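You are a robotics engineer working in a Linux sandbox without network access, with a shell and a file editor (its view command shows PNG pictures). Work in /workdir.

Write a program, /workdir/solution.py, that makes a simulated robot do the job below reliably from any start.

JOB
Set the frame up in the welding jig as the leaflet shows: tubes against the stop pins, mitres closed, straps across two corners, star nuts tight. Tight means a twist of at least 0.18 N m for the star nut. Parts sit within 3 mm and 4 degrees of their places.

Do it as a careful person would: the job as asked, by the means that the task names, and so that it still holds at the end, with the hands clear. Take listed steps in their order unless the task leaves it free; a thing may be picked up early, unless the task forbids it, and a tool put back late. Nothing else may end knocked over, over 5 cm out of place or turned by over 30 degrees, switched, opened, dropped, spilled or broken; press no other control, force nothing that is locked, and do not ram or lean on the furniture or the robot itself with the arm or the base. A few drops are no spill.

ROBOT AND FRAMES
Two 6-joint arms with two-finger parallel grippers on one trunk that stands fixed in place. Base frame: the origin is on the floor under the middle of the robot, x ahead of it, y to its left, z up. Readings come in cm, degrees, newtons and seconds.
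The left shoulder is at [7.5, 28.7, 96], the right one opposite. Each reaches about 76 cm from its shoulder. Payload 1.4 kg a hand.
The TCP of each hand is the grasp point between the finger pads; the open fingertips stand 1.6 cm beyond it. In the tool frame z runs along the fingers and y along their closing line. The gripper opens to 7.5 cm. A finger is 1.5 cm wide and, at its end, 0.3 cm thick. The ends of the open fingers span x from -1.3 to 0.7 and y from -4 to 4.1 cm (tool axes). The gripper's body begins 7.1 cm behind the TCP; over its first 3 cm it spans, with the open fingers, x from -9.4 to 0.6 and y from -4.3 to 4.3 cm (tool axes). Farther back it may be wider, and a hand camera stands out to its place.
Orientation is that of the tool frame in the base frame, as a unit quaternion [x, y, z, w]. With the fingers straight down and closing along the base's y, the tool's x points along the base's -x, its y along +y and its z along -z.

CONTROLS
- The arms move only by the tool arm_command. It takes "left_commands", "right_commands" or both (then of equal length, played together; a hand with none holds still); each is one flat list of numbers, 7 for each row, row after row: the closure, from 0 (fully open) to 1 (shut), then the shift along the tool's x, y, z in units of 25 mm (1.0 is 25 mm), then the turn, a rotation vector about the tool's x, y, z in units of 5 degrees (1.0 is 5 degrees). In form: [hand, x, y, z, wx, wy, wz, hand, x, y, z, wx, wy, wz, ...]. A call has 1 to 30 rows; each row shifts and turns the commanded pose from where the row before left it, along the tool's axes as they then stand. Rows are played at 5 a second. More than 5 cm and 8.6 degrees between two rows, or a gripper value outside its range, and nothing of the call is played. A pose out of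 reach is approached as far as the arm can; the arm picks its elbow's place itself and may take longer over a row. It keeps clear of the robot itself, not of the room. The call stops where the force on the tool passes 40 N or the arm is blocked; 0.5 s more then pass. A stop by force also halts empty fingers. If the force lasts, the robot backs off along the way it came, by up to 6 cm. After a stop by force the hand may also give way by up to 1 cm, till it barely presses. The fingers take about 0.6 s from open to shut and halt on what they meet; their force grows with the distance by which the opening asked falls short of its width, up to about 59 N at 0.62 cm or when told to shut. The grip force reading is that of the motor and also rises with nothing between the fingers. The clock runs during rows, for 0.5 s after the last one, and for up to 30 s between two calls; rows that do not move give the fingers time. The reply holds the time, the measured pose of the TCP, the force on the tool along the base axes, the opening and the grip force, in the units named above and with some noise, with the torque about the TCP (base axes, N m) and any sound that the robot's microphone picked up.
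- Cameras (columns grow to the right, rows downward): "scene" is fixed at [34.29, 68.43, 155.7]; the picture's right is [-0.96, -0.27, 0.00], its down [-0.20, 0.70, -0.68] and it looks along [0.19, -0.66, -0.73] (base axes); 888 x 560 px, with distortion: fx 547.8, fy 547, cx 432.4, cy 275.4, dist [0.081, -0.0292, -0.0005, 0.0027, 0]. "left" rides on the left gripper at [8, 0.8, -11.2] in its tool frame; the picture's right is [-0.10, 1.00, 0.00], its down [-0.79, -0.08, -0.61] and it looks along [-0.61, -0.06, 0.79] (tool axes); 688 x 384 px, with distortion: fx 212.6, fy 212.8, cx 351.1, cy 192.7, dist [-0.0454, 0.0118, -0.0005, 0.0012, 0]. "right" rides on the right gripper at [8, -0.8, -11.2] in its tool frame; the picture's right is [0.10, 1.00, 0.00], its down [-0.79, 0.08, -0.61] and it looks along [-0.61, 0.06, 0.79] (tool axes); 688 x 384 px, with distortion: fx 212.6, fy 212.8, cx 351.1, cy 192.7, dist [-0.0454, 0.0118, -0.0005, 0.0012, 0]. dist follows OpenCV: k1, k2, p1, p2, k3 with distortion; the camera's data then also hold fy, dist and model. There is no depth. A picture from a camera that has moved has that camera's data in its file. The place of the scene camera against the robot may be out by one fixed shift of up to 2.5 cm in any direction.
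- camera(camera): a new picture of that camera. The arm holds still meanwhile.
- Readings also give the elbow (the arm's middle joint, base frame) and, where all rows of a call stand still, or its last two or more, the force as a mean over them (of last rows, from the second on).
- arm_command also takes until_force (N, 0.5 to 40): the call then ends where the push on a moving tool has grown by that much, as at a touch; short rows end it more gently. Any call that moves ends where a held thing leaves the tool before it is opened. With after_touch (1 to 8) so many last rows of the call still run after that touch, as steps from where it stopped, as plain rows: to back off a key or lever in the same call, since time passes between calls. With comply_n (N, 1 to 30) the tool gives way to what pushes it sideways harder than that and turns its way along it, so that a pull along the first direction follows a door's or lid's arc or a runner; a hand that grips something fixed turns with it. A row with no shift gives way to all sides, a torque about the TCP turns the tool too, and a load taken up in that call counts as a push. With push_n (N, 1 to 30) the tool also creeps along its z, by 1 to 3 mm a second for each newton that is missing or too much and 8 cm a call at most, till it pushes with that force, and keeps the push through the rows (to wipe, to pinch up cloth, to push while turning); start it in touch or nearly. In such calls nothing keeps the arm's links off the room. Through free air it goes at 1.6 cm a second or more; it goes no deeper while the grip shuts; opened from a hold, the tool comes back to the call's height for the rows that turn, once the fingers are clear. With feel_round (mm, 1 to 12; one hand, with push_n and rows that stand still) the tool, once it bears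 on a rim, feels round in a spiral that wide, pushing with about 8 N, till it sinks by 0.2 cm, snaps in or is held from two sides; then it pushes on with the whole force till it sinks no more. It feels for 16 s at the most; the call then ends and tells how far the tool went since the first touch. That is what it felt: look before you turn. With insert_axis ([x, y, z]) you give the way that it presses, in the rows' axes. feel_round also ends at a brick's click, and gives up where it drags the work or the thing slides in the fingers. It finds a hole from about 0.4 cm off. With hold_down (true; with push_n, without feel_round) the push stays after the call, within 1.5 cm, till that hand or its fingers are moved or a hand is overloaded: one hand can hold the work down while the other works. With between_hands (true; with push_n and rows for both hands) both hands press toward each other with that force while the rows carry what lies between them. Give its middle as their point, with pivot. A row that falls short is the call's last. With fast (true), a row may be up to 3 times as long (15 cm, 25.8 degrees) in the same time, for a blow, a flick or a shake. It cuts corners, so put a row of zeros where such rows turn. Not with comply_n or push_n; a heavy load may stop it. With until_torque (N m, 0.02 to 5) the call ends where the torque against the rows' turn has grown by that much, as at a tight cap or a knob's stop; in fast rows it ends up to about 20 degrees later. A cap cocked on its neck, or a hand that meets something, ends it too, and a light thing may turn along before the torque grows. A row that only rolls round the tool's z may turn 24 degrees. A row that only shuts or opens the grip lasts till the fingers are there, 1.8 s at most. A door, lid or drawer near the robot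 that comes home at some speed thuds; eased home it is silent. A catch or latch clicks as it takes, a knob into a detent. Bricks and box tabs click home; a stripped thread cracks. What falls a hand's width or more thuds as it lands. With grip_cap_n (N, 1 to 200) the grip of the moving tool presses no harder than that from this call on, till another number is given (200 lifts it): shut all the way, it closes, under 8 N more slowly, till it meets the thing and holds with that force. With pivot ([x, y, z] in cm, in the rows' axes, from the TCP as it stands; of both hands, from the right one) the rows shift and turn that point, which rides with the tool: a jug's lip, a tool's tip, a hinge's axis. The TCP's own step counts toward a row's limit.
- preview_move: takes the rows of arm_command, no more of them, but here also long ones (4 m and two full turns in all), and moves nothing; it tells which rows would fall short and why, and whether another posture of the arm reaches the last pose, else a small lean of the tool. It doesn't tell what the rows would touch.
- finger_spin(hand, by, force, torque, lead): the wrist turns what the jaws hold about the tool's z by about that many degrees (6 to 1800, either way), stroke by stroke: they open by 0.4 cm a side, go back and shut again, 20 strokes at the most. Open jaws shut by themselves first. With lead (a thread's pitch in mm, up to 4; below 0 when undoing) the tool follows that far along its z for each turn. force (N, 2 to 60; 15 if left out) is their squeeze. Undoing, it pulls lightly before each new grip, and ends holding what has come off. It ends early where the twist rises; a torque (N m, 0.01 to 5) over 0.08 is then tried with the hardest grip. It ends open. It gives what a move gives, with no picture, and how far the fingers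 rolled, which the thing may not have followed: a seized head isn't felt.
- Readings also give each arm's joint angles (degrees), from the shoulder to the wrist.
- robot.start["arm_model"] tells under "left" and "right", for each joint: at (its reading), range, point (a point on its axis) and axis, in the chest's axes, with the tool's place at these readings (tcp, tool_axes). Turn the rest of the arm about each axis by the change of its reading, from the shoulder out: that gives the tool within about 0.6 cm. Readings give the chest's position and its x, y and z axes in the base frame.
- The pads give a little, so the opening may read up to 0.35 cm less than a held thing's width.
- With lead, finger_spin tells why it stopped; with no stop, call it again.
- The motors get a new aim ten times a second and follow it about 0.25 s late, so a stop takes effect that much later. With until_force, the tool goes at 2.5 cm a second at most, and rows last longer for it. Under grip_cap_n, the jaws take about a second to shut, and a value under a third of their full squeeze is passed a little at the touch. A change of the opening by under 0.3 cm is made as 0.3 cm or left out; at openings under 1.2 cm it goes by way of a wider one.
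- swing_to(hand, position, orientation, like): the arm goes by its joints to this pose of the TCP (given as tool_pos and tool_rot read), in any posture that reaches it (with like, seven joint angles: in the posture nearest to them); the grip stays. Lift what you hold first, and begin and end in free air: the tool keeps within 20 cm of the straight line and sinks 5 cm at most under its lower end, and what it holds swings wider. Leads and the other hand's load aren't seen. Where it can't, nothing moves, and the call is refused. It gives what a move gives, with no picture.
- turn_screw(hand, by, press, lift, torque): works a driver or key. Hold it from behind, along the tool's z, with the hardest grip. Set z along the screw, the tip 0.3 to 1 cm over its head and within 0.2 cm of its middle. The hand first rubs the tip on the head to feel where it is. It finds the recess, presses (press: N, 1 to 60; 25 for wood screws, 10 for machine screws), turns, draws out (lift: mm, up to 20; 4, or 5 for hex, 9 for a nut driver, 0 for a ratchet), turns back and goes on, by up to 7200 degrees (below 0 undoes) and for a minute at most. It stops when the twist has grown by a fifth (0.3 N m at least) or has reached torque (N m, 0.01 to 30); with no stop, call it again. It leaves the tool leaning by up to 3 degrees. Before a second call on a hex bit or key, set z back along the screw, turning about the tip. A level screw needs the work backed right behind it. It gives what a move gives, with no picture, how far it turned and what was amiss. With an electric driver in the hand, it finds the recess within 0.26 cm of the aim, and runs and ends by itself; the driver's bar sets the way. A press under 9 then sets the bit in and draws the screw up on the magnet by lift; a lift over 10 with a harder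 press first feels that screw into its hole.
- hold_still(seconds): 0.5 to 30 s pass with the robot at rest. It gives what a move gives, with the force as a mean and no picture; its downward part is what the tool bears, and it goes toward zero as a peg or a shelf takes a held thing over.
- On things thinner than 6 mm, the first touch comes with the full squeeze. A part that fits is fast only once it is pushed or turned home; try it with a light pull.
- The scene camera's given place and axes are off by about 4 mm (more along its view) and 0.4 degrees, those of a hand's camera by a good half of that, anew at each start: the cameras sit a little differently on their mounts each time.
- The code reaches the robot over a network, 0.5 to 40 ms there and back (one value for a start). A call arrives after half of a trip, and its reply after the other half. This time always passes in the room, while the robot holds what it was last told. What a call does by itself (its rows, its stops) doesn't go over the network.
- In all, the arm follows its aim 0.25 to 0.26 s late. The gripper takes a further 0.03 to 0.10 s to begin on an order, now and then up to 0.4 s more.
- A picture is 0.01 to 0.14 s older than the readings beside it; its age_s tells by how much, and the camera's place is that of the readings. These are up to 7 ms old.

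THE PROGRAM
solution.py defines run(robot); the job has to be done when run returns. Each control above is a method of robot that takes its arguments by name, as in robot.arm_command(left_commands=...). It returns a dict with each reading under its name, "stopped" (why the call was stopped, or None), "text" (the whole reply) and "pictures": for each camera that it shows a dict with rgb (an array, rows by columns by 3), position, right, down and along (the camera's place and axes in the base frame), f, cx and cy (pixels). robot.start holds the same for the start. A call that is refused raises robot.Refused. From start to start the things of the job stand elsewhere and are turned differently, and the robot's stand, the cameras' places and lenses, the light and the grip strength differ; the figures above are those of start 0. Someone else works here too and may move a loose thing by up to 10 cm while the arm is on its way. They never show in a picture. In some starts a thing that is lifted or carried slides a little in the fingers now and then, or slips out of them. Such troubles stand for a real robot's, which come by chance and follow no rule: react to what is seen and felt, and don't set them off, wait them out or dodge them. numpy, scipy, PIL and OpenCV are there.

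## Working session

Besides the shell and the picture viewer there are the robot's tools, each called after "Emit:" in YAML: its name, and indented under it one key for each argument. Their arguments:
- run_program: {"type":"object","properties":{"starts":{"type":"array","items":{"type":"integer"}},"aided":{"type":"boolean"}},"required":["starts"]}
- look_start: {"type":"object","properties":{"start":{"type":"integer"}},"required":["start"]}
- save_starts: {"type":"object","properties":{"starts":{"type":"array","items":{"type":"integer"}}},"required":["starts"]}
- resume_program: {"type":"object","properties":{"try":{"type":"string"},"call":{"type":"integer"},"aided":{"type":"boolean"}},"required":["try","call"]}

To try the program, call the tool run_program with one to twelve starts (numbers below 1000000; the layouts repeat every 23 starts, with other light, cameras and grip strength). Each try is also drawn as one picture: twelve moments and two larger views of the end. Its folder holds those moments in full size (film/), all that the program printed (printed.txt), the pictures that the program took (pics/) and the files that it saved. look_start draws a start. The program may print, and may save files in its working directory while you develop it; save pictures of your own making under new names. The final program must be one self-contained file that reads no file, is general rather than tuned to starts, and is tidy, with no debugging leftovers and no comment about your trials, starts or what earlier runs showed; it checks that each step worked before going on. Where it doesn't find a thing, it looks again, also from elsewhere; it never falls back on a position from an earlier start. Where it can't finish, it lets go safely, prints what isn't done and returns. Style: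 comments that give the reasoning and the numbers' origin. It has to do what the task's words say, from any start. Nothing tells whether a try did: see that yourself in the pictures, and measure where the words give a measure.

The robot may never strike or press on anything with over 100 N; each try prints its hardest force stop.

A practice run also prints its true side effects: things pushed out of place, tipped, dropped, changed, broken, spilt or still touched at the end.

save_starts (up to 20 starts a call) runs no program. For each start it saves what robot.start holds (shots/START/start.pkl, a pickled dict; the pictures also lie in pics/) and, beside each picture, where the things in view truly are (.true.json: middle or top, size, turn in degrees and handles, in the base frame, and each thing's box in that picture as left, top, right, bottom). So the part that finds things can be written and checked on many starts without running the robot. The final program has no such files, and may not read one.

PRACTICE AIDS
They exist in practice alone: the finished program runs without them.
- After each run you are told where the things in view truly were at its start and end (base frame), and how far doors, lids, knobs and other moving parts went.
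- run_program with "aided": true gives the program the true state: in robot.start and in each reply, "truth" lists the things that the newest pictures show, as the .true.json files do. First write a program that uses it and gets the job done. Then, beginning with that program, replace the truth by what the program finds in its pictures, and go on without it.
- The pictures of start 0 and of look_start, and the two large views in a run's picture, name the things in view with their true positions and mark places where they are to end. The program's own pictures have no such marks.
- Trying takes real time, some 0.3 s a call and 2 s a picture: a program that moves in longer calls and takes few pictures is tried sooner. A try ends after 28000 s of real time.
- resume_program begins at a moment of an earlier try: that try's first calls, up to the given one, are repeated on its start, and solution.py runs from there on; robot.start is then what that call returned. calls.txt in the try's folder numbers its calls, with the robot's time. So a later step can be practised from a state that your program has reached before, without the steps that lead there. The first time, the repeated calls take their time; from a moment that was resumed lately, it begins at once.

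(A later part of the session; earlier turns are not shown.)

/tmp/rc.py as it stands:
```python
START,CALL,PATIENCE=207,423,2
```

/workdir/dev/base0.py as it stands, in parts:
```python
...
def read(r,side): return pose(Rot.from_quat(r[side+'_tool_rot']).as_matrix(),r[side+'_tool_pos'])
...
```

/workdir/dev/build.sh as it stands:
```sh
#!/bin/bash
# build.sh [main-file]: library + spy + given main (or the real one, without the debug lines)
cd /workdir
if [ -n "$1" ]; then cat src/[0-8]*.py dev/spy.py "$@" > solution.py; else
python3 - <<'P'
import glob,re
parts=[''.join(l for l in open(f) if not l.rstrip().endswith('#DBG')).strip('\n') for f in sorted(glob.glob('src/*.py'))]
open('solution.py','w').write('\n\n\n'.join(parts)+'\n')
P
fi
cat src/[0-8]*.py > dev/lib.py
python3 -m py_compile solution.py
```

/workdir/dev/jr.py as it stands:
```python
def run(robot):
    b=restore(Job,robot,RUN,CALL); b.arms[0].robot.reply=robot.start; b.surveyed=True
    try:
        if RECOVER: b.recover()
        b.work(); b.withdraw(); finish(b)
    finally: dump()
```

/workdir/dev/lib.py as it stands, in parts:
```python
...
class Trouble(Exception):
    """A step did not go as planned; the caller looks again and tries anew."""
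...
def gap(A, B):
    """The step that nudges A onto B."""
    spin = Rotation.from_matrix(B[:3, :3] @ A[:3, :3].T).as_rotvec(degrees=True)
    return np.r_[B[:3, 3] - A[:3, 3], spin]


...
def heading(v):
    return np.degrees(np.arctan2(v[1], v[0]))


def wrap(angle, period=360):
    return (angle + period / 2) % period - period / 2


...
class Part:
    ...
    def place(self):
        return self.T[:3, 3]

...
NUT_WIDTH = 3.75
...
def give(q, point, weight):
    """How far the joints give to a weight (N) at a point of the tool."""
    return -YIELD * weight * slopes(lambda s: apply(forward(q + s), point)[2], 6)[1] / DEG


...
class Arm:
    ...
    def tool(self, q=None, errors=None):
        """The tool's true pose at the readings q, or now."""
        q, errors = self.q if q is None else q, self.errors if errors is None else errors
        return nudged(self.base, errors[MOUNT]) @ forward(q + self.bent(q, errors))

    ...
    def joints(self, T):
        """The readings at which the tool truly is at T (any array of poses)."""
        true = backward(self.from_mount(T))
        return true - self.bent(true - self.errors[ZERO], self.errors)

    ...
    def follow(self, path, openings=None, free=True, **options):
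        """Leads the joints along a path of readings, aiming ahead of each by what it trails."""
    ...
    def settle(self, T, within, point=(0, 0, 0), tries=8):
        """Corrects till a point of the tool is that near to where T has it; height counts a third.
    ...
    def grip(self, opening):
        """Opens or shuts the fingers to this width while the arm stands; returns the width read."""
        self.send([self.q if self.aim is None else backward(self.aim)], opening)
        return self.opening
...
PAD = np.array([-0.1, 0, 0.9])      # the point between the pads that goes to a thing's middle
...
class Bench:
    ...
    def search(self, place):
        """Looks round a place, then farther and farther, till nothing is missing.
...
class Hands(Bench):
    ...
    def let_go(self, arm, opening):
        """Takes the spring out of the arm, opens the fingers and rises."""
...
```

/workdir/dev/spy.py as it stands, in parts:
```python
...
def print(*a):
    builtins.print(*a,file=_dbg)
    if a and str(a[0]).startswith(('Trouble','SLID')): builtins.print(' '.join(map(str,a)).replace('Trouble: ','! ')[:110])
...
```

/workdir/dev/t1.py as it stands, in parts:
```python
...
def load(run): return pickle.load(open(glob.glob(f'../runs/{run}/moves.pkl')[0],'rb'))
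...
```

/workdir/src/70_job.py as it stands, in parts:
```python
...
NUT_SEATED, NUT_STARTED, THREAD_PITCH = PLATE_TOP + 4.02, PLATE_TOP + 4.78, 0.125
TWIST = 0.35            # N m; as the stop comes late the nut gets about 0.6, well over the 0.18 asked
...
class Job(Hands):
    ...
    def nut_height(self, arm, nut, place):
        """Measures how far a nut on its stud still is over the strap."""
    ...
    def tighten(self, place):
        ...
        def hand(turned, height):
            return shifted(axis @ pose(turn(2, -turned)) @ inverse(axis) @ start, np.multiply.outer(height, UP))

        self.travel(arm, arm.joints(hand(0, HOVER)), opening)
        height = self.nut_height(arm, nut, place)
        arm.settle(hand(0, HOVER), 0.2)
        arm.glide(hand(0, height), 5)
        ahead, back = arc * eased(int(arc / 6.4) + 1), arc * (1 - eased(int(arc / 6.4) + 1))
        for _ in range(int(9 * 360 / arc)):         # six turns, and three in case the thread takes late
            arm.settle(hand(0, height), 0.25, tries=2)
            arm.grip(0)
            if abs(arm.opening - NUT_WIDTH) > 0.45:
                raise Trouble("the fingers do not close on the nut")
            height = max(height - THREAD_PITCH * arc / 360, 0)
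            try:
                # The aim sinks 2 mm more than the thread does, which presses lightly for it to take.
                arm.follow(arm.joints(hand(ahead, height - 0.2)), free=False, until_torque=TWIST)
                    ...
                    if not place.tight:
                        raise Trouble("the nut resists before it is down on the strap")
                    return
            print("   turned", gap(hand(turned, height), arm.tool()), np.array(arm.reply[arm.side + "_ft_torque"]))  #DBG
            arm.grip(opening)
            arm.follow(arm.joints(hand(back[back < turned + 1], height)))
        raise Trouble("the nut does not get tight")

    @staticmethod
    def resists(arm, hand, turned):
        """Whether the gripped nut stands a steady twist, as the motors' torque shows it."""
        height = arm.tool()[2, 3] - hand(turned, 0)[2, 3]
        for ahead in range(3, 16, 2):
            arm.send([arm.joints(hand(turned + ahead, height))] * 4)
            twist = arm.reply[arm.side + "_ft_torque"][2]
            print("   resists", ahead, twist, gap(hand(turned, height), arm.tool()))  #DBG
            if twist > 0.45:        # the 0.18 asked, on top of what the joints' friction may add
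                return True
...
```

```bash
cd /workdir && cat > /tmp/tz.py <<'E'
import glob,re,numpy as np,collections
rows=[]
for f in sorted(glob.glob('/workdir/runs/0[3-6]*/dbg.txt')):
    lean=None
    for l in open(f):
        if l.startswith('   stroke '):
            p=l.split()
            try: lean=round(float(p[3])); arc=float(p[2])
            except: lean=None
            k=0
        elif l.startswith('   turned') and lean is not None:
            v=np.array(re.search(r'\[(.*?)\]',l).group(1).split(),float)
            rows.append((f.split('/')[-2],lean,arc,k,*v)); k+=1
by=collections.defaultdict(list)
for r in rows: by[(r[1],min(r[3],2))].append(r)
for k in sorted(by):
    z=np.array([r[6] for r in by[k]]); print(k,len(z),z.mean().round(2),z.std().round(2),z.min(),z.max())
print([ (r[0],r[1],r[3],r[6]) for r in rows if r[6]>0.3])
E
python3 /tmp/tz.py; ls runs/061_start300; cat > /tmp/mv.py <<'E'
import pickle,numpy as np
np.set_printoptions(suppress=True,precision=2,linewidth=200)
M=pickle.load(open('/workdir/runs/061_start300/moves.pkl','rb'))
for m in M:
    if 465<=m['n']<=477: print(m['n'],m['side'],len(m['path']),'q0',m['q0'],'end',m['path'][-1],'miss',m['q']-m['path'][-1],m['F'],m['M'])
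E
python3 /tmp/mv.py
```

```text
(0, 0) 92 -0.03 0.12 -0.37 0.45
(0, 1) 92 -0.09 0.11 -0.36 0.17
(0, 2) 962 0.03 0.09 -0.39 0.39
(5, 0) 11 -0.01 0.11 -0.17 0.23
(5, 1) 11 -0.2 0.12 -0.4 0.01
(5, 2) 110 0.01 0.13 -0.26 0.44
(10, 0) 15 -0.15 0.18 -0.6 0.14
(10, 1) 15 -0.04 0.22 -0.49 0.4
(10, 2) 154 -0.02 0.18 -0.39 0.48
(25, 0) 2 -0.08 0.16 -0.24 0.07
(25, 1) 2 -0.23 0.11 -0.34 -0.12
(25, 2) 23 -0.1 0.13 -0.36 0.13
(30, 0) 3 0.06 0.32 -0.36 0.43
(30, 1) 3 -0.03 0.11 -0.17 0.11
(30, 2) 36 -0.05 0.12 -0.32 0.2
(35, 0) 9 0.16 0.45 -0.56 0.85
(35, 1) 8 0.06 0.19 -0.11 0.48
(35, 2) 109 -0.05 0.21 -0.54 0.46
(40, 0) 5 0.03 0.2 -0.15 0.4
(40, 1) 5 0.07 0.13 -0.08 0.27
(40, 2) 68 -0.01 0.18 -0.51 0.6
[('038_start48', 0, 0, np.float64(0.34)), ('038_start55', 0, 0, np.float64(0.45)), ('039_start59', 5, 6, np.float64(0.39)), ('039_start60', 0, 8, np.float64(0.39)), ('040_start70', 35, 0, np.float64(0.85)), ('040_start72', 10, 1, np.float64(0.4)), ('040_start77', 0, 4, np.float64(0.33)), ('040_start77', 35, 4, np.float64(0.38)), ('040_start77', 35, 7, np.float64(0.31)), ('043_start68', 35, 14, np.float64(0.31)), ('043_start91', 35, 0, np.float64(0.36)), ('043_start91', 35, 3, np.float64(0.31)), ('043_start93', 35, 0, np.float64(0.59)), ('048_start101', 0, 5, np.float64(0.33)), ('048_start114', 0, 5, np.float64(0.35)), ('048_start116', 35, 1, np.float64(0.48)), ('048_start116', 35, 8, np.float64(0.46)), ('048_start123', 40, 15, np.float64(0.31)), ('049_start105', 5, 5, np.float64(0.37)), ('052_start135', 10, 4, np.float64(0.32)), ('054_start166', 30, 0, np.float64(0.43)), ('054_start173', 10, 6, np.float64(0.32)), ('054_start173', 10, 10, np.float64(0.32)), ('055_start174', 5, 9, np.float64(0.44)), ('055_start177', 10, 5, np.float64(0.48)), ('055_start183', 40, 3, np.float64(0.37)),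 ('055_start183', 40, 9, np.float64(0.39)), ('055_start183', 40, 11, np.float64(0.6)), ('055_start185', 35, 4, np.float64(0.37)), ('061_start299', 40, 0, np.float64(0.4)), ('061_start300', 35, 0, np.float64(0.52)), ('061_start305', 5, 7, np.float64(0.31)), ('061_start312', 5, 9, np.float64(0.32))]
calls.txt
dbg.txt
film
film.png
log.pkl
moves.pkl
pics
printed.txt
snap0.pkl
snap106.pkl
snap122.pkl
snap141.pkl
snap171.pkl
snap198.pkl
snap218.pkl
snap246.pkl
snap273.pkl
snap282.pkl
snap308.pkl
snap331.pkl
snap341.pkl
snap351.pkl
snap364.pkl
snap392.pkl
snap41.pkl
snap462.pkl
snap476.pkl
snap499.pkl
snap503.pkl
snap513.pkl
snap533.pkl
snap58.pkl
snap611.pkl
snap620.pkl
snap638.pkl
snap667.pkl
snap688.pkl
snap731.pkl
snap749.pkl
snap820.pkl
snap829.pkl
snap84.pkl
snap850.pkl
snap862.pkl
snap874.pkl
solution.py
465 right 35 q0 [-65.27   9.68  85.98  74.7   -0.41  -0.3 ] end [ 24.    63.67  36.73  66.53 -35.97 -74.18] miss [-0.05 -0.46  0.67 -0.53  0.19  0.17] [-1.5, -0.7, -1.1] [0.01, 0.01, 0.0]
467 right 1 q0 [ 23.96  63.22  37.4   66.   -35.79 -74.  ] end [ 24.17  63.73  36.29  66.23 -35.72 -74.27] miss [ 0.04 -0.25 -0.12  0.23  0.11  0.06] [-4.4, -2.4, 0.3] [0.01, -0.03, 0.02]
468 right 3 q0 [ 24.21  63.48  36.17  66.47 -35.6  -74.21] end [ 24.19  63.58  42.72  59.98 -35.7  -74.25] miss [-0.04  1.47 -0.41  0.01  0.13 -0.05] [2.3, 0.1, -0.4] [0.0, -0.03, 0.0]
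469 right 1 q0 [ 24.15  65.05  42.32  59.99 -35.58 -74.3 ] end [ 24.17  63.58  42.8   59.94 -35.72 -74.25] miss [-0.08  0.25  0.72 -0.43 -0.08 -0.05] [-1.9, -0.7, 0.2] [0.02, -0.04, 0.0]
471 right 22 q0 [ 24.08  63.77  43.5   59.22 -35.6  -74.3 ] end [37.7  61.02 48.24 54.84 32.02 71.37] miss [-0.02 -0.71 -0.25  0.56  0.09 -0.17] [-3.3, -3.2, -0.6] [0.02, -0.04, 0.0]
473 right 22 q0 [37.76 60.3  47.58 55.47 32.11 71.3 ] end [ 24.19  63.59  42.81  59.9  -35.65 -74.17] miss [ 0.33  0.21 -0.22  0.38  0.14  0.17] [4.3, 1.0, -0.1] [-0.01, 0.05, 0.03]
474 right 1 q0 [ 24.52  63.81  42.59  60.28 -35.5  -74.  ] end [ 23.98  63.59  42.81  59.9  -35.72 -74.25] miss [ 0.01 -0.05 -1.3   0.49 -0.28 -0.05] [1.6, 0.5, -0.3] [-0.02, 0.0, 0.02]
475 right 1 q0 [ 23.99  63.55  41.52  60.39 -35.99 -74.3 ] end [ 23.98  63.58  42.86  59.84 -35.72 -74.25] miss [ 0.08 -0.    1.41 -0.87 -0.07  0.04] [-2.0, -0.6, -0.4] [-0.03, 0.03, -0.03]
477 right 1 q0 [ 24.08  63.51  44.2   58.6  -35.59 -74.5 ] end [ 24.08  63.51  44.2   58.6  -35.59 -74.5 ] miss [ 0.03  0.01 -0.   -0.01 -0.01 -0.  ] [0.4, -0.3, -0.8] [0.02, -0.03, 0.02]
```

```bash
cd /workdir && grep -n "LEG\|sight long\|sight short\|slide\|review long tube \[-5\|review short" runs/061_start300/dbg.txt | sed -n 8,62p | cut -c1-190; cat dev/res.sh; grep -n "^HOVER\|^PAD\|HOVER =\|PAD =" src/*.py
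```

```text
96:   slide [ 0.15 -0.31  0.12  0.07 -0.58 -0.03] [ 0.17 -0.36  0.05 -0.01 -0.1  -0.41] 0.77 26 [0. 0. 0. 0. 0. 0.]
97:   slide [ 0.05 -0.17  0.08 -0.54 -0.27 -0.02] [ 0.03 -0.17  0.02 -0.   -0.01 -0.1 ] 0.84 26 [-0.09  0.34 -0.15  0.    0.    0.12]
98:   slide [-0.07 -0.07  0.11 -0.59 -0.35 -0.04] [-0.08 -0.06  0.05 -0.01 -0.07 -0.04] 0.75 26 [-0.11  0.46 -0.21  0.    0.    0.19]
99:   sight short tube [ 0.02 -0.04  0.   -0.   -0.    0.48] 0.02 0.8 0.8 54
100:LEG [171 314s cpu34] L long tube p-20 t0 [ 8.37 31.27  1.  ] lean20 j5 r2.2 [-5.25  0.    3.6 ] lean20 j8 r1.0 near tube
101:   sight long tube [0.14 0.01 0.   0.   0.   0.01] 0.04 0.95 0.95 68
111:   slide [ 0.42 -0.38  0.12  0.27 -0.32  0.03] [ 0.41 -0.43  0.02  0.06  0.01  0.09] 0.48 23 [0. 0. 0. 0. 0. 0.]
112:   slide [ 0.07 -0.01  0.09  0.4  -0.31 -0.03] [ 0.08 -0.11  0.02  0.04  0.01  0.05] 0.48 21 [0. 0. 0. 0. 0. 0.]
113:   slide [-0.03  0.05  0.16  0.11 -0.5  -0.05] [-0.02 -0.02  0.16  0.12 -0.49 -0.13] 0.49 20 [-0.06  0.07 -0.06  0.    0.   -0.03]
114:   sight long tube [-0.05  0.08  0.    0.    0.    0.06] 0.02 0.84 0.47 62
115:LEG [198 350s cpu35] L long tube p0 t18 [14.31 30.61  1.  ] lean18 j9 r2.2 [-8.7 25.5  1. ] lean0 j46 r2.2 None
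116:   sight long tube [ 0.04 -0.16 -0.    0.   -0.   -0.07] -0.03 0.9 0.81 80
126:   sight long tube [-0.22 -0.27  0.   -0.    0.    0.15] 0.02 0.95 0.92 82
127:LEG [218 380s cpu36] L long tube p30 t0 [-8.77 25.37  1.  ] lean30 j46 r2.2 [5.25 0.   3.6 ] lean30 j8 r2.2 far tube
128:   sight long tube [ 0.07 -0.13  0.   -0.01  0.   -0.3 ] 0.04 0.87 0.62 94
138:   slide [ 0.46 -0.41  0.02 -0.23 -0.49 -0.01] [ 0.44 -0.53  0.06  0.17 -0.01 -0.12] 0.89 42 [0. 0. 0. 0. 0. 0.]
139:   slide [ 0.09  0.14  0.22 -0.21 -0.42  0.25] [ 0.09  0.07  0.24  0.06 -0.41  0.23] 0.85 38 [-0.11 -0.03 -0.24  0.    0.    0.01]
140:   slide [ 0.03  0.03 -0.01 -0.31 -0.62  0.1 ] [0.02 0.04 0.01 0.02 0.   0.09] 0.86 38 [-0.28 -0.1  -0.39  0.    0.   -0.24]
141:   sight long tube [0.05 0.03 0.   0.01 0.   0.2 ] 0.01 0.92 0.92 90
142:LEG [246 417s cpu37] L short tube p30 t0 [-4.83 43.87  1.  ] lean30 j50 r2.2 [  0.   -10.25   3.6 ] lean30 j12 r1.0 right tube
143:   sight short tube [-0.01 -0.09  0.    0.    0.   -0.26] 0.01 0.94 0.93 54
154:   slide [ 0.27 -0.47  0.04 -0.4  -0.61 -0.13] [ 0.27 -0.48  0.03  0.01 -0.03 -0.03] 0.74 25 [0. 0. 0. 0. 0. 0.]
155:   slide [ 0.06  0.07  0.07 -0.72 -0.65 -0.08] [ 0.08  0.08  0.05 -0.01 -0.02 -0.06] 0.71 23 [-0.15  0.46 -0.18  0.    0.    0.2 ]
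156:   sight short tube [-0.04 -0.04  0.   -0.   -0.   -0.13] 0.02 0.77 0.76 49
161:   review short tube [-0.06 10.15  3.6 ] [-0.06  0.08  0.   -0.   -0.   -0.21] 0.72 96
162:   review long tube [-5.32  0.06  3.6 ] [0.03 0.   0.   0.01 0.   0.01] 0.82 142
164:LEG [282 480s cpu39] L strap p-10 t0 [-11.88 -18.03   0.5 ] lean10 j5 r0.6 [-2.5  7.5  5.1] lean10 j12 r0.6 left strap
177:   slide [ 0.01 -0.05 -0.04  0.09  0.04 -0.07] [-0.   -0.02  0.    0.02 -0.02  0.13] 0.66 39 [0. 0. 0. 0. 0. 0.]
179:LEG [308 524s cpu40] R strap p10 t0 [ -5.04 -26.     0.49] lean10 j34 r2.2 [ 2.5 -7.5  5.1] lean10 j7 r1.4 right strap
192:   slide [-0.11 -0.01 -0.04 -0.25  0.12  0.09] [-0.11 -0.02  0.02  0.05 -0.06 -0.05] 0.76 32 [0. 0. 0. 0. 0. 0.]
193:   slide [-0.05  0.    0.01 -0.1  -0.04  0.07] [-0.02  0.02  0.04  0.1  -0.09  0.19] 0.73 32 [ 0.08 -0.1  -0.07  0.    0.   -0.14]
199:   review short tube [-0.11 10.23  3.6 ] [ 0.13  0.01  0.    0.    0.   -0.14] 0.67 75
200:   review long tube [-5.3   0.06  3.6 ] [ 0.01  0.18  0.   -0.    0.   -0.03] 0.83 183
204:LEG [341 591s cpu41] R star nut p-10 t0 [-15.77 -34.26   1.05] lean10 j51 r2.2 [ 2.5  -7.5   7.38] lean10 j7 r1.4 right star nut
215:   review short tube [  0.04 -10.21   3.6 ] [-0.01  0.08 -0.    0.   -0.   -0.13] 0.88 71
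220:LEG [364 646s cpu51] R star nut p-40 t0 [ -6.4  -35.23   1.05] lean40 j12 r2.2 [-2.5   7.5   7.38] lean40 j6 r1.4 left star nut
264:   review short tube [  0.02 -10.13   3.6 ] [ 0.03 -0.03  0.   -0.    0.    0.14] 0.87 109
270:   review long tube [-5.28  0.24  3.6 ] [-0.    0.01  0.   -0.    0.    0.01] 0.82 120
272:   review short tube [  0.05 -10.16   3.61] [-0.02 -0.    0.01 -0.    0.   -0.02] 0.87 166
277:LEG [499 1042s cpu70] L star nut p75 t0 [2.78 5.56 5.86] lean35 j6 r0.6 [ -8.7  -22.5    1.05] lean45 j10 r2.2 None
285:   review short tube [ 0.01 10.24  3.6 ] [ 0.05  0.01  0.   -0.   -0.   -0.04] 0.75 75
286:   review long tube [-5.29  0.25  3.61] [ 0.   -0.    0.    0.    0.    0.05] 0.79 193
296:   review short tube [  0.04 -10.16   3.61] [-0.01 -0.02  0.   -0.    0.    0.4 ] 0.84 66
305:   review short tube [ 0.06 10.25  3.6 ] [-0.03  0.03  0.    0.   -0.    0.18] 0.8 55
314:   review short tube [ 0.03 10.28  3.61] [ 0.02  0.01  0.    0.   -0.   -0.07] 0.78 84
316:   review short tube [  0.03 -10.18   3.62] [-0.    0.06  0.    0.    0.   -0.46] 0.87 58
326:   review short tube [ 0.04 10.29  3.61] [-0.   -0.02  0.    0.    0.   -0.04] 0.77 114
327:   review long tube [-5.29  0.24  3.61] [-0.01  0.05  0.    0.01  0.01  0.05] 0.8 157
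329:   review short tube [  0.02 -10.12   3.62] [-0.   -0.02  0.    0.    0.    0.05] 0.88 143
340:   review short tube [ 0.04 10.27  3.61] [ 0.01  0.    0.    0.    0.   -0.04] 0.78 112
341:   review long tube [-5.3   0.29  3.61] [ 0.01 -0.01  0.   -0.    0.   -0.06] 0.79 249
343:   review short tube [  0.02 -10.14   3.62] [ 0. -0.  0.  0.  0. -0.] 0.89 145
353:   review short tube [ 0.05 10.28  3.62] [ 0.   -0.    0.    0.   -0.    0.06] 0.79 71
354:   review long tube [-5.29  0.28  3.62] [-0.   -0.    0.   -0.    0.   -0.06] 0.87 137
356:   review short tube [  0.02 -10.14   3.62] [ 0.   -0.    0.   -0.    0.   -0.13] 0.82 77
#!/bin/bash
# res.sh RUN CALL [recover]
cd /workdir; echo "RUN,CALL,RECOVER='$1',$2,${3:-0}" > /tmp/rc.py; dev/build.sh dev/h.py dev/j.py /tmp/rc.py dev/jr.py
src/40_plan.py:39:PAD = np.array([-0.1, 0, 0.9])      # the point between the pads that goes to a thing's middle
src/40_plan.py:40:HOVER = 3.5                         # lifts a pin out of its hole and a strap off its stud
```

```bash
cd /workdir && cp -r src /tmp/src_058 && python3 - <<'E'
p='src/70_job.py'; s=open(p).read()
old=s[s.index("        for _ in range(int(9 * 360 / arc)):"):s.index("    @staticmethod\n    def resists")]
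new='''        for stroke in range(int(9 * 360 / arc)):    # six turns, and three in case the thread takes late
            arm.settle(hand(0, height), 0.25, tries=2)
            arm.grip(0)
            if abs(arm.opening - NUT_WIDTH) > 0.45:
                raise Trouble("the fingers do not close on the nut")
            height = max(height - THREAD_PITCH * arc / 360, 0)
            # The aim sinks 2 mm more than the thread does.  In the first turn the nut may still be loose, and a
            # stretched arm wavers by enough to lift it off; so it presses with 1.5 N, which is about 1.5 cm of aim.
            push = 1.5 * (stroke * arc < 360)
            path = [q + give(q, PAD, push) for q in arm.joints(hand(ahead, height - 0.2))]
            try:
                arm.follow(path, free=False, until_torque=TWIST)
                turned = arc
            except Stopped:
                turned = wrap(heading(start[:3, 1]) - heading(arm.tool()[:3, 1]))
                print("    stopped", turned, height)  #DBG
                if self.resists(arm, hand, turned):
                    self.let_go(arm, opening)
                    place.tight = self.nut_height(arm, nut, place) < 0.25
                    if not place.tight:
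                        raise Trouble("the nut resists before it is down on the strap")
                    return
            print("   turned", gap(hand(turned, height), arm.tool()), np.array(arm.reply[arm.side + "_ft_torque"]))  #DBG
            if push:                    # the spring is taken out of the arm before the fingers open
                arm.follow([arm.q], free=False)
            arm.grip(opening)
            print("   opened", gap(hand(turned, height), arm.tool()))  #DBG
            arm.follow(arm.joints(hand(back[back < turned + 1], height)))
        raise Trouble("the nut does not get tight")

'''
open(p,'w').write(s.replace(old,new))
E
dev/res.sh 061_start300 462; cat dev/jr.py
```

```text
def run(robot):
    b=restore(Job,robot,RUN,CALL); b.arms[0].robot.reply=robot.start; b.surveyed=True
    try:
        if RECOVER: b.recover()
        b.work(); b.withdraw(); finish(b)
    finally: dump()
```

Emit:
resume_program:
  try: "061_start300"
  call: 462
  aided: true

```text
start 300: the program ran to its end; ended at 1239 s after 108 calls; force stops 0; side effects: none; picture: runs/062_start300/film.png
truly, at the start (base frame, cm): red stop pin middle [55.7, -13.8, 75.2], turned -1.0 degrees; red stop pin middle [59.6, -24.7, 76.7], turned -89.0 degrees; red stop pin middle [59.7, -29.8, 76.7], turned -89.0 degrees; red stop pin middle [50.9, -40.3, 76.2], turned 140.0 degrees; long mitred tube middle [65.3, 36.1, 75.0], turned 82.0 degrees; long mitred tube middle [59.4, 36.8, 75.0], turned -94.0 degrees; short mitred tube middle [46.2, 49.3, 75.0], turned -7.0 degrees; short mitred tube middle [39.4, 25.3, 75.0], turned -178.0 degrees; corner strap middle [39.1, -12.5, 74.5], turned -115.0 degrees; corner strap middle [45.9, -20.5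, 74.5], turned -85.0 degrees; star nut middle [35.2, -28.8, 75.0], turned 136.0 degrees; star nut middle [44.6, -29.7, 75.0], turned 123.0 degrees
truly, at the end (base frame, cm): red stop pin middle [53.5, 18.0, 76.8], turned 95.0 degrees; red stop pin middle [43.5, 13.0, 76.8], turned -88.0 degrees; red stop pin middle [48.5, 18.0, 76.8], turned -28.0 degrees; red stop pin middle [43.5, -2.0, 76.8], turned 141.0 degrees; long mitred tube middle [56.3, 5.6, 77.6], turned 90.0 degrees; long mitred tube middle [45.7, 5.7, 77.6], turned -90.0 degrees; short mitred tube middle [51.0, -4.6, 77.6], turned 0.0 degrees; short mitred tube middle [51.0, 15.8, 77.6], turned -180.0 degrees; corner strap middle [48.5, 12.9, 79.1], turned -135.0 degrees; corner strap middle [53.4, -2.0, 79.1], turned -135.0 degrees; star nut middle [53.5, -2.0, 80.6], turned -105.0 degrees; star nut middle [48.5, 13.0, 80.6], turned 28.0 degrees
END [570 1239s cpu6] troubles 1 undone 0 [] 189 MB
```

```bash
cd /workdir && cut -c1-150 runs/062_start300/dbg.txt | head -60; dev/build.sh; awk 'length>125' solution.py; grep -c DBG solution.py; md5sum solution.py; cp solution.py /tmp/final_063.py
```

```text
TIGHTEN [462 0s cpu1]
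   stroke right 138.0 34.999999999999986
   nut [ 2.52 -7.49  7.43] 0.81 0.63
   turned [-0.26  0.02 -0.03 -0.96  0.6   1.15] [-0.13  0.12 -0.01]
   opened [-0.26 -0.01  0.02 -1.03  0.53  1.13]
   turned [-0.05 -0.25 -0.27 -0.78  0.78  0.92] [-0.26 -0.18  0.06]
   opened [-0.01 -0.21 -0.23 -0.84  0.68  1.03]
   turned [ 0.04 -0.3   0.24 -0.64  0.49  1.15] [-0.12 -0.01  0.07]
   opened [ 0.07 -0.33  0.31 -0.77  0.46  1.36]
   turned [-0.1  -0.26  0.08 -0.51  0.75  1.5 ] [-0.18  0.09  0.06]
   opened [-0.01 -0.26  0.11 -0.1   0.43  0.76]
   turned [-0.07 -0.17  0.04 -0.19  0.83  0.44] [-0.04  0.03  0.09]
   opened [ 0.12 -0.12 -0.41  0.09  0.45  0.46]
   turned [-0.11 -0.24 -0.4  -0.36  0.86  0.5 ] [-0.03 -0.07  0.03]
   opened [ 0.05 -0.16 -0.58 -0.09  0.5   0.47]
   turned [-0.25 -0.13 -0.48 -0.22  1.05  0.51] [ 0.   -0.05  0.05]
   opened [-0.21 -0.16 -0.46 -0.2   1.09  0.36]
   turned [-0.08 -0.28 -0.38 -0.19  0.89  0.68] [-0.01 -0.07 -0.01]
   opened [-0.08 -0.25 -0.36 -0.16  0.86  0.7 ]
   turned [ 0.05 -0.35 -0.17 -0.71  0.34  0.88] [-0.1   0.03  0.02]
   opened [ 0.03 -0.32 -0.17 -0.58  0.27  0.66]
   turned [-0.13 -0.25 -0.32 -0.13  0.93  0.9 ] [-0.15  0.06  0.  ]
   opened [-0.04 -0.14 -0.21  0.15  0.63  0.61]
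   turned [-0.03 -0.27  0.22 -0.55  0.33  1.48] [-0.14  0.08  0.08]
   opened [ 0.05 -0.2   0.31 -0.01 -0.09  0.56]
   turned [-0.08 -0.26  0.69 -0.92  0.02  1.48] [-0.19  0.15  0.07]
   opened [-0.18 -0.21  0.22 -0.39  0.11  0.64]
   turned [-0.04 -0.31  0.25 -0.8   0.41  1.14] [-0.1  -0.01  0.06]
   opened [ 0.17 -0.09  0.14 -0.22 -0.23  0.85]
   turned [-0.12 -0.19  0.11 -0.76  0.57  1.11] [-0.19  0.09  0.07]
   opened [-0.05 -0.21 -0.14 -0.56  0.38  0.88]
   turned [-0.17 -0.22 -0.23 -0.47  0.96  1.31] [-0.49  0.26  0.02]
   opened [-0.02 -0.08 -0.06  0.06  0.44  0.66]
    stopped 103.88993784830802 0.04572491188360372
   resists 3 0.14 [-0.12 -0.08 -0.01 -0.47  0.47 -0.25]
   resists 5 0.5 [-0.17 -0.06 -0.03 -0.46  0.45 -0.59]
   nut [ 2.51 -7.51  6.69] 0.07 0.64
   review stop pin [-7.53 -7.5   3.8 ] [-0.02 -0.01  0.   -0.   -0.   -0.  ] 0.67 139
   review stop pin [-7.51  7.49  3.8 ] [-0.05  0.01 -0.   -0.    0.    0.  ] 0.67 95
   review stop pin [-2.48 12.51  3.8 ] [-0.06  0.    0.   -0.    0.    0.  ] 0.58 48
   review stop pin [ 2.52 12.52  3.8 ] [-0.05 -0.    0.   -0.    0.   -0.  ] 0.75 51
   review short tube [ 0.01 10.24  3.6 ] [ 0.05  0.03  0.    0.   -0.    0.17] 0.81 68
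   review long tube [-5.28  0.24  3.6 ] [-0.01  0.04  0.   -0.    0.    0.09] 0.83 148
   review long tube [5.34 0.11 3.61] [ 0.01 -0.05  0.   -0.   -0.01 -0.08] 0.84 183
   review short tube [  0.02 -10.13   3.6 ] [-0.02 -0.04  0.   -0.    0.   -0.06] 0.81 58
   review strap [-2.48  7.44  5.1 ] [-0.02 -0.01  0.   -0.    0.    0.04] 0.74 63
   review strap [ 2.45 -7.47  5.1 ] [-0.02 -0.01  0.   -0.    0.    0.03] 0.65 77
   review star nut [ 2.51 -7.51  6.69] [ 0.01  0.01 -0.    0.    0.    2.03] 0.63 120
   review star nut [-2.5  7.5  6.7] [-0.01 -0.04  0.   -0.    0.   -3.34] 0.59 120
END [570 1239s cpu6] troubles 1 undone 0 [] 189 MB
0
ad4e876b64cd5163391c95db6307d261  solution.py
```

Emit:
run_program:
  starts: [230,231,232,236,237,238]

```text
start 230: the program ran to its end; ended at 1363 s after 645 calls; force stops 0; side effects: none; picture: runs/063_start230/film.png
truly, at the start (base frame, cm): red stop pin middle [66.7, -14.1, 76.2], turned -127.0 degrees; red stop pin middle [57.0, -28.5, 76.7], turned -88.0 degrees; red stop pin middle [57.2, -33.7, 76.7], turned -88.0 degrees; red stop pin middle [57.3, -38.9, 76.7], turned -88.0 degrees; long mitred tube middle [65.0, 29.0, 75.0], turned -100.0 degrees; long mitred tube middle [56.6, 32.1, 75.0], turned -87.0 degrees; short mitred tube middle [47.5, 34.6, 75.0], turned 63.0 degrees; short mitred tube middle [37.7, 22.4, 75.0], turned -64.0 degrees; corner strap middle [41.4, -21.3, 74.5], turned 174.0 degrees; corner strap middle [49.4, -19.0, 74.5], turned -93.0 degrees; star nut middle [37.6, -34.6, 75.0], turned 10.0 degrees; star nut middle [49.3, -28.7, 75.0], turned 119.0 degrees; stop pin holder middle [57.1, -31.1, 75.2], turned -88.0 degrees
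truly, at the end (base frame, cm): red stop pin middle [53.5, 13.0, 76.8], turned -147.0 degrees; red stop pin middle [43.5, 8.0, 76.8], turned -56.0 degrees; red stop pin middle [43.5, -7.0, 76.8], turned -102.0 degrees; red stop pin middle [48.5, 13.0, 76.8], turned -118.0 degrees; long mitred tube middle [56.3, 0.5, 77.6], turned 90.0 degrees; long mitred tube middle [45.7, 0.6, 77.6], turned -90.0 degrees; short mitred tube middle [51.1, 10.8, 77.6], turned -180.0 degrees; short mitred tube middle [51.2, -9.8, 77.6], turned 0.0 degrees; corner strap middle [53.4, -7.0, 79.1], turned -135.0 degrees; corner strap middle [48.5, 8.0, 79.1], turned -135.0 degrees; star nut middle [48.5, 8.0, 80.6], turned -24.0 degrees; star nut middle [53.5, -7.0, 80.6], turned -37.0 degrees; stop pin holder middle [57.1, -31.1, 75.2], turned -89.0 degrees
Trouble: the stop pin is not where it should be
The frame is set up and both nuts are tight.

start 231: the program ran to its end; ended at 1980 s after 867 calls; force stops 0; side effects: none; picture: runs/063_start231/film.png
truly, at the start (base frame, cm): red stop pin middle [55.7, -13.8, 75.2], turned -1.0 degrees; red stop pin middle [59.6, -24.7, 76.7], turned -89.0 degrees; red stop pin middle [59.7, -29.8, 76.7], turned -89.0 degrees; red stop pin middle [50.9, -40.3, 76.2], turned 140.0 degrees; long mitred tube middle [65.3, 36.1, 75.0], turned 82.0 degrees; long mitred tube middle [59.4, 36.8, 75.0], turned -94.0 degrees; short mitred tube middle [46.2, 49.3, 75.0], turned -7.0 degrees; short mitred tube middle [39.4, 25.3, 75.0], turned -178.0 degrees; corner strap middle [39.1, -12.5, 74.5], turned -115.0 degrees; corner strap middle [45.9, -20.5, 74.5], turned -85.0 degrees; star nut middle [35.2, -28.8,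 75.0], turned 136.0 degrees; star nut middle [44.6, -29.7, 75.0], turned 123.0 degrees; stop pin holder middle [59.7, -27.3, 75.2], turned -89.0 degrees
truly, at the end (base frame, cm): red stop pin middle [53.5, 18.0, 76.8], turned 48.0 degrees; red stop pin middle [43.5, 13.0, 76.8], turned -12.0 degrees; red stop pin middle [48.5, 18.0, 76.8], turned 16.0 degrees; red stop pin middle [43.5, -2.0, 76.8], turned 144.0 degrees; long mitred tube middle [56.3, 5.6, 77.6], turned 90.0 degrees; long mitred tube middle [45.7, 5.4, 77.6], turned -90.0 degrees; short mitred tube middle [51.1, -4.7, 77.6], turned 0.0 degrees; short mitred tube middle [51.2, 15.7, 77.6], turned -180.0 degrees; corner strap middle [48.4, 13.0, 79.1], turned -135.0 degrees; corner strap middle [53.5, -1.9, 79.1], turned -167.0 degrees; star nut middle [48.5, 13.0, 80.6], turned -48.0 degrees; star nut middle [53.5, -2.0, 80.6], turned 153.0 degrees; stop pin holder middle [60.0, -27.2, 75.2], turned -89.0 degrees
Trouble: the right arm was stopped in row 17 (right hand): the held thing left the tool; the commanded pose is now the measured one
Trouble: the short tube is not where it should be
Trouble: the strap is not where it should be
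Trouble: the strap is not where it should be
Trouble: the strap is not where it should be
Trouble: the strap is not where it should be
Trouble: the strap is not where it should be
Trouble: the strap is not where it should be
Trouble: the strap is not where it should be
Trouble: the strap is not where it should be
Trouble: the strap is not where it should be
Trouble: the strap is not where it should be
Trouble: the strap is not where it should be
Trouble: the strap is not where it should be
Trouble: the strap is not where it should be
Not done: right strap

start 232: the program ran to its end; ended at 1399 s after 643 calls; force stops 0; side effects: none; picture: runs/063_start232/film.png
truly, at the start (base frame, cm): red stop pin middle [62.2, -0.5, 76.2], turned 4.0 degrees; red stop pin middle [59.8, -14.5, 75.2], turned 85.0 degrees; red stop pin middle [56.1, -24.8, 76.2], turned 24.0 degrees; red stop pin middle [48.8, -33.1, 76.2], turned -124.0 degrees; long mitred tube middle [60.5, 48.5, 75.0], turned -62.0 degrees; long mitred tube middle [50.6, 48.9, 75.0], turned 96.0 degrees; short mitred tube middle [39.6, 53.3, 75.0], turned -117.0 degrees; short mitred tube middle [44.9, 33.1, 75.0], turned 3.0 degrees; corner strap middle [38.0, -5.7, 74.5], turned 94.0 degrees; corner strap middle [45.2, -10.5, 74.5], turned -97.0 degrees; star nut middle [37.4, -24.6, 75.0], turned -89.0 degrees; star nut middle [35.4, -14.9, 75.0], turned -140.0 degrees; large gear wheel middle [47.5, -77.2, 74.8], turned -90.0 degrees
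truly, at the end (base frame, cm): red stop pin middle [48.5, 28.0, 76.8], turned 19.0 degrees; red stop pin middle [38.5, 23.0, 76.8], turned 101.0 degrees; red stop pin middle [43.5, 28.0, 76.8], turned 21.0 degrees; red stop pin middle [38.5, 8.0, 76.8], turned 176.0 degrees; long mitred tube middle [51.3, 15.5, 77.6], turned 90.0 degrees; long mitred tube middle [40.9, 15.6, 77.6], turned -90.0 degrees; short mitred tube middle [46.2, 25.7, 77.6], turned 180.0 degrees; short mitred tube middle [46.0, 5.3, 77.6], turned 1.0 degrees; corner strap middle [48.5, 7.9, 79.1], turned -135.0 degrees; corner strap middle [43.5, 23.0, 79.1], turned 45.0 degrees; star nut middle [48.5, 8.0, 80.6], turned 22.0 degrees; star nut middle [43.5, 23.0, 80.6], turned 40.0 degrees; large gear wheel middle [47.5, -77.2, 74.8], turned -90.0 degrees
Trouble: the left arm was stopped in row 5 (left hand): the held thing left the tool; the commanded pose is now the measured one
Trouble: the left arm was stopped in row 4 (left hand): the held thing left the tool; the commanded pose is now the measured one
Trouble: the right arm was stopped in row 5 (right hand): the held thing left the tool; the commanded pose is now the measured one
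Trouble: the right arm was stopped in row 6 (right hand): the held thing left the tool; the commanded pose is now the measured one
The frame is set up and both nuts are tight.

start 236: the program ran to its end; ended at 1135 s after 522 calls; force stops 0; side effects: none; picture: runs/063_start236/film.png
truly, at the start (base frame, cm): red stop pin middle [59.5, 3.7, 75.2], turned -117.0 degrees; red stop pin middle [61.5, -0.1, 75.2], turned 83.0 degrees; red stop pin middle [65.2, -0.4, 76.2], turned -84.0 degrees; red stop pin middle [63.0, -8.8, 76.2], turned 169.0 degrees; long mitred tube middle [56.8, 51.0, 75.0], turned -101.0 degrees; long mitred tube middle [49.4, 53.4, 75.0], turned -86.0 degrees; short mitred tube middle [38.6, 56.3, 75.0], turned 25.0 degrees; short mitred tube middle [40.8, 43.2, 75.0], turned 138.0 degrees; corner strap middle [38.0, -8.1, 74.5], turned -118.0 degrees; corner strap middle [47.7, -3.4, 74.5], turned -86.0 degrees; star nut middle [32.8, -18.5, 75.0], turned -44.0 degrees; star nut middle [41.1, -16.7, 75.0], turned -98.0 degrees; large gear wheel middle [47.5, -72.2, 74.8], turned -90.0 degrees; stop pin holder middle [53.5, -8.1, 75.2], turned -90.0 degrees
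truly, at the end (base frame, cm): red stop pin middle [38.5, 28.0, 76.8], turned -92.0 degrees; red stop pin middle [43.5, 33.0, 76.8], turned -45.0 degrees; red stop pin middle [48.5, 33.0, 76.8], turned -27.0 degrees; red stop pin middle [38.5, 13.0, 76.8], turned 154.0 degrees; long mitred tube middle [51.2, 20.5, 77.6], turned 90.0 degrees; long mitred tube middle [40.8, 20.5, 77.6], turned -90.0 degrees; short mitred tube middle [46.0, 10.3, 77.6], turned 0.0 degrees; short mitred tube middle [46.1, 30.8, 77.6], turned -180.0 degrees; corner strap middle [43.5, 27.9, 79.1], turned -135.0 degrees; corner strap middle [48.6, 13.0, 79.1], turned 45.0 degrees; star nut middle [43.5, 28.0, 80.6], turned -61.0 degrees; star nut middle [48.5, 13.0, 80.6], turned -93.0 degrees; large gear wheel middle [47.5, -72.2, 74.8], turned -90.0 degrees; stop pin holder middle [53.5, -8.1, 75.2], turned -90.0 degrees
Trouble: the stop pin is not where it should be
The frame is set up and both nuts are tight.

start 237: the program ran to its end; ended at 1313 s after 650 calls; force stops 0; side effects: none; picture: runs/063_start237/film.png
truly, at the start (base frame, cm): red stop pin middle [57.5, 3.8, 76.2], turned -141.0 degrees; red stop pin middle [70.5, -4.0, 76.2], turned -48.0 degrees; red stop pin middle [53.8, -9.5, 76.2], turned -91.0 degrees; red stop pin middle [51.9, -20.3, 76.2], turned -54.0 degrees; long mitred tube middle [63.3, 48.2, 75.0], turned -69.0 degrees; long mitred tube middle [52.7, 52.8, 75.0], turned -90.0 degrees; short mitred tube middle [40.4, 57.4, 75.0], turned -123.0 degrees; short mitred tube middle [35.8, 43.5, 75.0], turned 27.0 degrees; corner strap middle [43.9, 0.0, 74.5], turned 58.0 degrees; corner strap middle [51.3, 1.8,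 74.5], turned -90.0 degrees; star nut middle [43.7, -23.2, 75.0], turned -139.0 degrees; star nut middle [45.4, -16.2, 75.0], turned -47.0 degrees; large gear wheel middle [52.5, -72.2, 74.8], turned -90.0 degrees
truly, at the end (base frame, cm): red stop pin middle [53.5, 33.0, 76.8], turned -144.0 degrees; red stop pin middle [43.5, 28.0, 76.8], turned -48.0 degrees; red stop pin middle [43.5, 13.0, 76.8], turned -61.0 degrees; red stop pin middle [48.5, 33.0, 76.8], turned -10.0 degrees; long mitred tube middle [56.2, 20.5, 77.6], turned 90.0 degrees; long mitred tube middle [45.7, 20.7, 77.6], turned -90.0 degrees; short mitred tube middle [50.9, 30.8, 77.6], turned -180.0 degrees; short mitred tube middle [50.9, 10.4, 77.6], turned 0.0 degrees; corner strap middle [48.5, 28.0, 79.1], turned 45.0 degrees; corner strap middle [53.5, 13.0, 79.1], turned 45.0 degrees; star nut middle [48.5, 28.0, 80.6], turned 1.0 degrees; star nut middle [53.5, 13.0, 80.6], turned -153.0 degrees; large gear wheel middle [52.5, -72.2, 74.8], turned -90.0 degrees
Trouble: the short tube is not where it should be
The frame is set up and both nuts are tight.

start 238: the program ran to its end; ended at 1277 s after 581 calls; force stops 1, the hardest at 40 N; side effects: none; picture: runs/063_start238/film.png
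truly, at the start (base frame, cm): red stop pin middle [53.4, -12.8, 75.2], turned 174.0 degrees; red stop pin middle [52.3, -17.8, 75.2], turned -65.0 degrees; red stop pin middle [69.4, -27.1, 76.2], turned -146.0 degrees; red stop pin middle [65.8, -37.8, 76.2], turned 124.0 degrees; long mitred tube middle [63.1, 32.3, 75.0], turned -93.0 degrees; long mitred tube middle [57.6, 38.2, 75.0], turned -95.0 degrees; short mitred tube middle [42.4, 50.5, 75.0], turned -107.0 degrees; short mitred tube middle [40.5, 23.5, 75.0], turned -164.0 degrees; corner strap middle [37.5, -13.3, 74.5], turned -31.0 degrees; corner strap middle [47.9, -13.4, 74.5], turned -85.0 degrees; star nut middle [40.3, -22.0, 75.0], turned 78.0 degrees; star nut middle [51.5, -29.3, 75.0], turned 121.0 degrees; stop pin holder middle [58.5, -23.1, 75.2], turned -90.0 degrees
truly, at the end (base frame, cm): red stop pin middle [53.5, 18.0, 76.8], turned -83.0 degrees; red stop pin middle [48.5, 18.0, 76.8], turned -173.0 degrees; red stop pin middle [43.5, -2.0, 76.8], turned -146.0 degrees; red stop pin middle [43.5, 13.0, 76.8], turned 139.0 degrees; long mitred tube middle [56.3, 5.6, 77.6], turned 90.0 degrees; long mitred tube middle [45.8, 5.5, 77.6], turned -90.0 degrees; short mitred tube middle [51.0, 15.7, 77.6], turned -180.0 degrees; short mitred tube middle [51.1, -4.8, 77.6], turned 1.0 degrees; corner strap middle [48.5, 13.1, 79.1], turned 45.0 degrees; corner strap middle [53.6, -2.0, 79.1], turned -135.0 degrees; star nut middle [48.5, 13.0, 80.6], turned -22.0 degrees; star nut middle [53.5, -2.0, 80.6], turned 26.0 degrees; stop pin holder middle [58.5, -23.1, 75.2], turned -90.0 degrees
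Trouble: the left arm was stopped in row 1 (left hand): the force on the tool passed its limit at 40 N (the readings are from after the stop); the commanded pose is now the measured one
The frame is set up and both nuts are tight.
```

```bash
cd /workdir; cat > /tmp/calls.py <<'E'
import sys
L=[l.split() for l in open(f'/workdir/runs/{sys.argv[1]}/calls.txt') if l[0].isdigit()]
lo,hi=int(sys.argv[2]),int(sys.argv[3]); out=[]; t0=0
for l in L:
    n,t=int(l[0]),float(l[1])
    if lo<=n<=hi: out.append(f"{n}{'C' if l[3].startswith('camera') else 'S' if l[3].startswith('swing') else ''}:{t-t0:.1f}"+(' '+' '.join(l[4:]) if l[4:] else ''))
    t0=t
print(' '.join(out))
E
head -3 runs/063_start231/calls.txt; python3 /tmp/calls.py 063_start231 380 700
```

```text
1 2.1 s swing_to
2 3.8 s swing_to
3 9.3 s arm_command
380:3.9 381:1.5 382C:0.0 383C:0.1 384:1.2 385:0.9 386:1.8 387C:0.0 388:6.5 389C:0.0 390:6.7 391:6.3 392C:0.0 393:3.3 394C:0.0 395:7.2 396:1.5 397:6.6 398:2.7 399C:0.0 400:1.2 401:1.7 402:1.3 403:1.1 404:1.5 405:1.8 406C:0.0 407:5.0 408C:0.0 409:1.5 410:1.1 411:1.3 412:1.3 413:4.0 414:1.1 415C:0.0 416:1.4 417C:0.0 418:1.1 419:1.2 420:1.1 421:1.5 422:1.1 423:3.9 424:1.1 425C:0.0 426:1.2 427:0.9 428:1.7 429C:0.0 430:8.4 431:2.5 432C:0.0 433:1.2 434:1.7 435:1.4 436:1.7 437C:0.0 438:6.7 439:2.7 440C:0.0 441:1.4 442:1.2 443:1.1 444:1.2 445:1.1 446:1.1 447:1.3 448:3.9 449:1.1 450C:0.0 451:1.4 452C:0.0 453:1.4 454:1.1 455:1.1 456:1.5 457:1.1 458C:0.1 459:1.1 460:0.9 461:1.7 462C:0.1 463:7.0 464:4.1 465:6.0 466C:0.0 467:1.2 468:1.6 469:1.2 470:0.9 471:6.3 472:1.1 473:0.9 474:6.3 475:1.4 476:8.3 477:1.1 478:1.0 479:6.3 480:1.4 481:6.3 482:1.1 483:1.0 484:6.3 485:1.4 486:6.3 487:1.0 488:6.3 489:1.4 490:6.3 491:0.9 492:6.3 493:1.4 494:6.4 495:0.9 496:6.3 497:1.1 498:1.1 499:0.9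 500:6.3 501:0.9 502:6.3 503:1.4 504:6.4 505:0.9 506:6.3 507:1.4 508:6.3 509:0.9 510:6.4 511:1.4 512:6.3 513:0.9 514:6.3 515:1.4 516:6.3 517:0.9 518:6.3 519:0.9 520:6.4 521:0.9 522:6.3 523:1.4 524:5.9 525:1.3 526:1.3 527:1.3 528:1.3 529:1.3 530:1.1 531:0.9 532:1.8 533C:0.0 534:7.0 535:1.7 536:6.7 537:2.2 538C:0.0 539:1.2 540:1.5 541:1.1 542:1.1 543:1.5 544:5.3 545:1.1 546:0.9 547:5.3 548:1.1 549:1.4 550:5.4 551:1.1 552:0.9 553:5.3 554:1.1 555:1.4 556:5.7 557:1.1 558:0.9 559:5.3 560:1.2 561:1.4 562:5.3 563:0.9 564:5.3 565:1.4 566:5.3 567:0.9 568:5.3 569:1.0 570:5.3 571:0.9 572:5.3 573:1.4 574:5.3 575:0.9 576:5.3 577:1.4 578:5.8 579:0.9 580:5.3 581:1.4 582:5.3 583:1.0 584:5.3 585:1.4 586:5.3 587:0.9 588:5.3 589:0.9 590:5.7 591:0.9 592:5.3 593:1.2 594:1.4 595:6.1 596:0.9 597:5.3 598:1.8 599:5.8 600:0.9 601:5.3 602:1.1 603:5.3 604:0.9 605:5.3 606:1.2 607:1.2 608:1.4 609:5.3 610:0.9 611:5.3 612:1.1 613:1.1 614:1.3 615:4.2 616:1.3 617:1.3 618:1.3 619:1.3 620:1.3 621:1.4 622:1.1 623:0.9 624:1.7 625C:0.0 626:4.0 627C:0.0 628:6.8 629:5.5 630C:0.1 631:3.0 632C:0.0 633:7.1 634:0.7 635C:0.0 636:3.1 637C:0.1 638:6.7 639:1.9 640:6.6 641C:0.0 642:7.1 643:3.2 644C:0.0 645:6.8 646:2.5 647:6.6 648:1.9 649C:0.0 650:6.7 651:2.2 652C:0.0 653:7.2 654:0.9 655C:0.0 656:3.8 657C:0.0 658:6.7 659:2.5 660:6.6 661:2.1 662C:0.1 663:4.0 664C:0.0 665:3.2 666C:0.0 667:6.8 668:2.3 669:6.6 670:2.7 671C:0.0 672:4.5 673C:0.0 674:3.8 675C:0.0 676:6.8 677:3.1 678C:0.0 679:11.5 680:0.7 681:6.6 682:1.0 683C:0.0 684:1.2 685:0.9 686:1.7 687:5.0 688C:0.0 689:3.2 690C:0.0 691:6.7 692:2.8 693:6.6 694:2.1 695C:0.0 696:8.9 697:2.1 698:6.6 699:1.0 700C:0.0
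```

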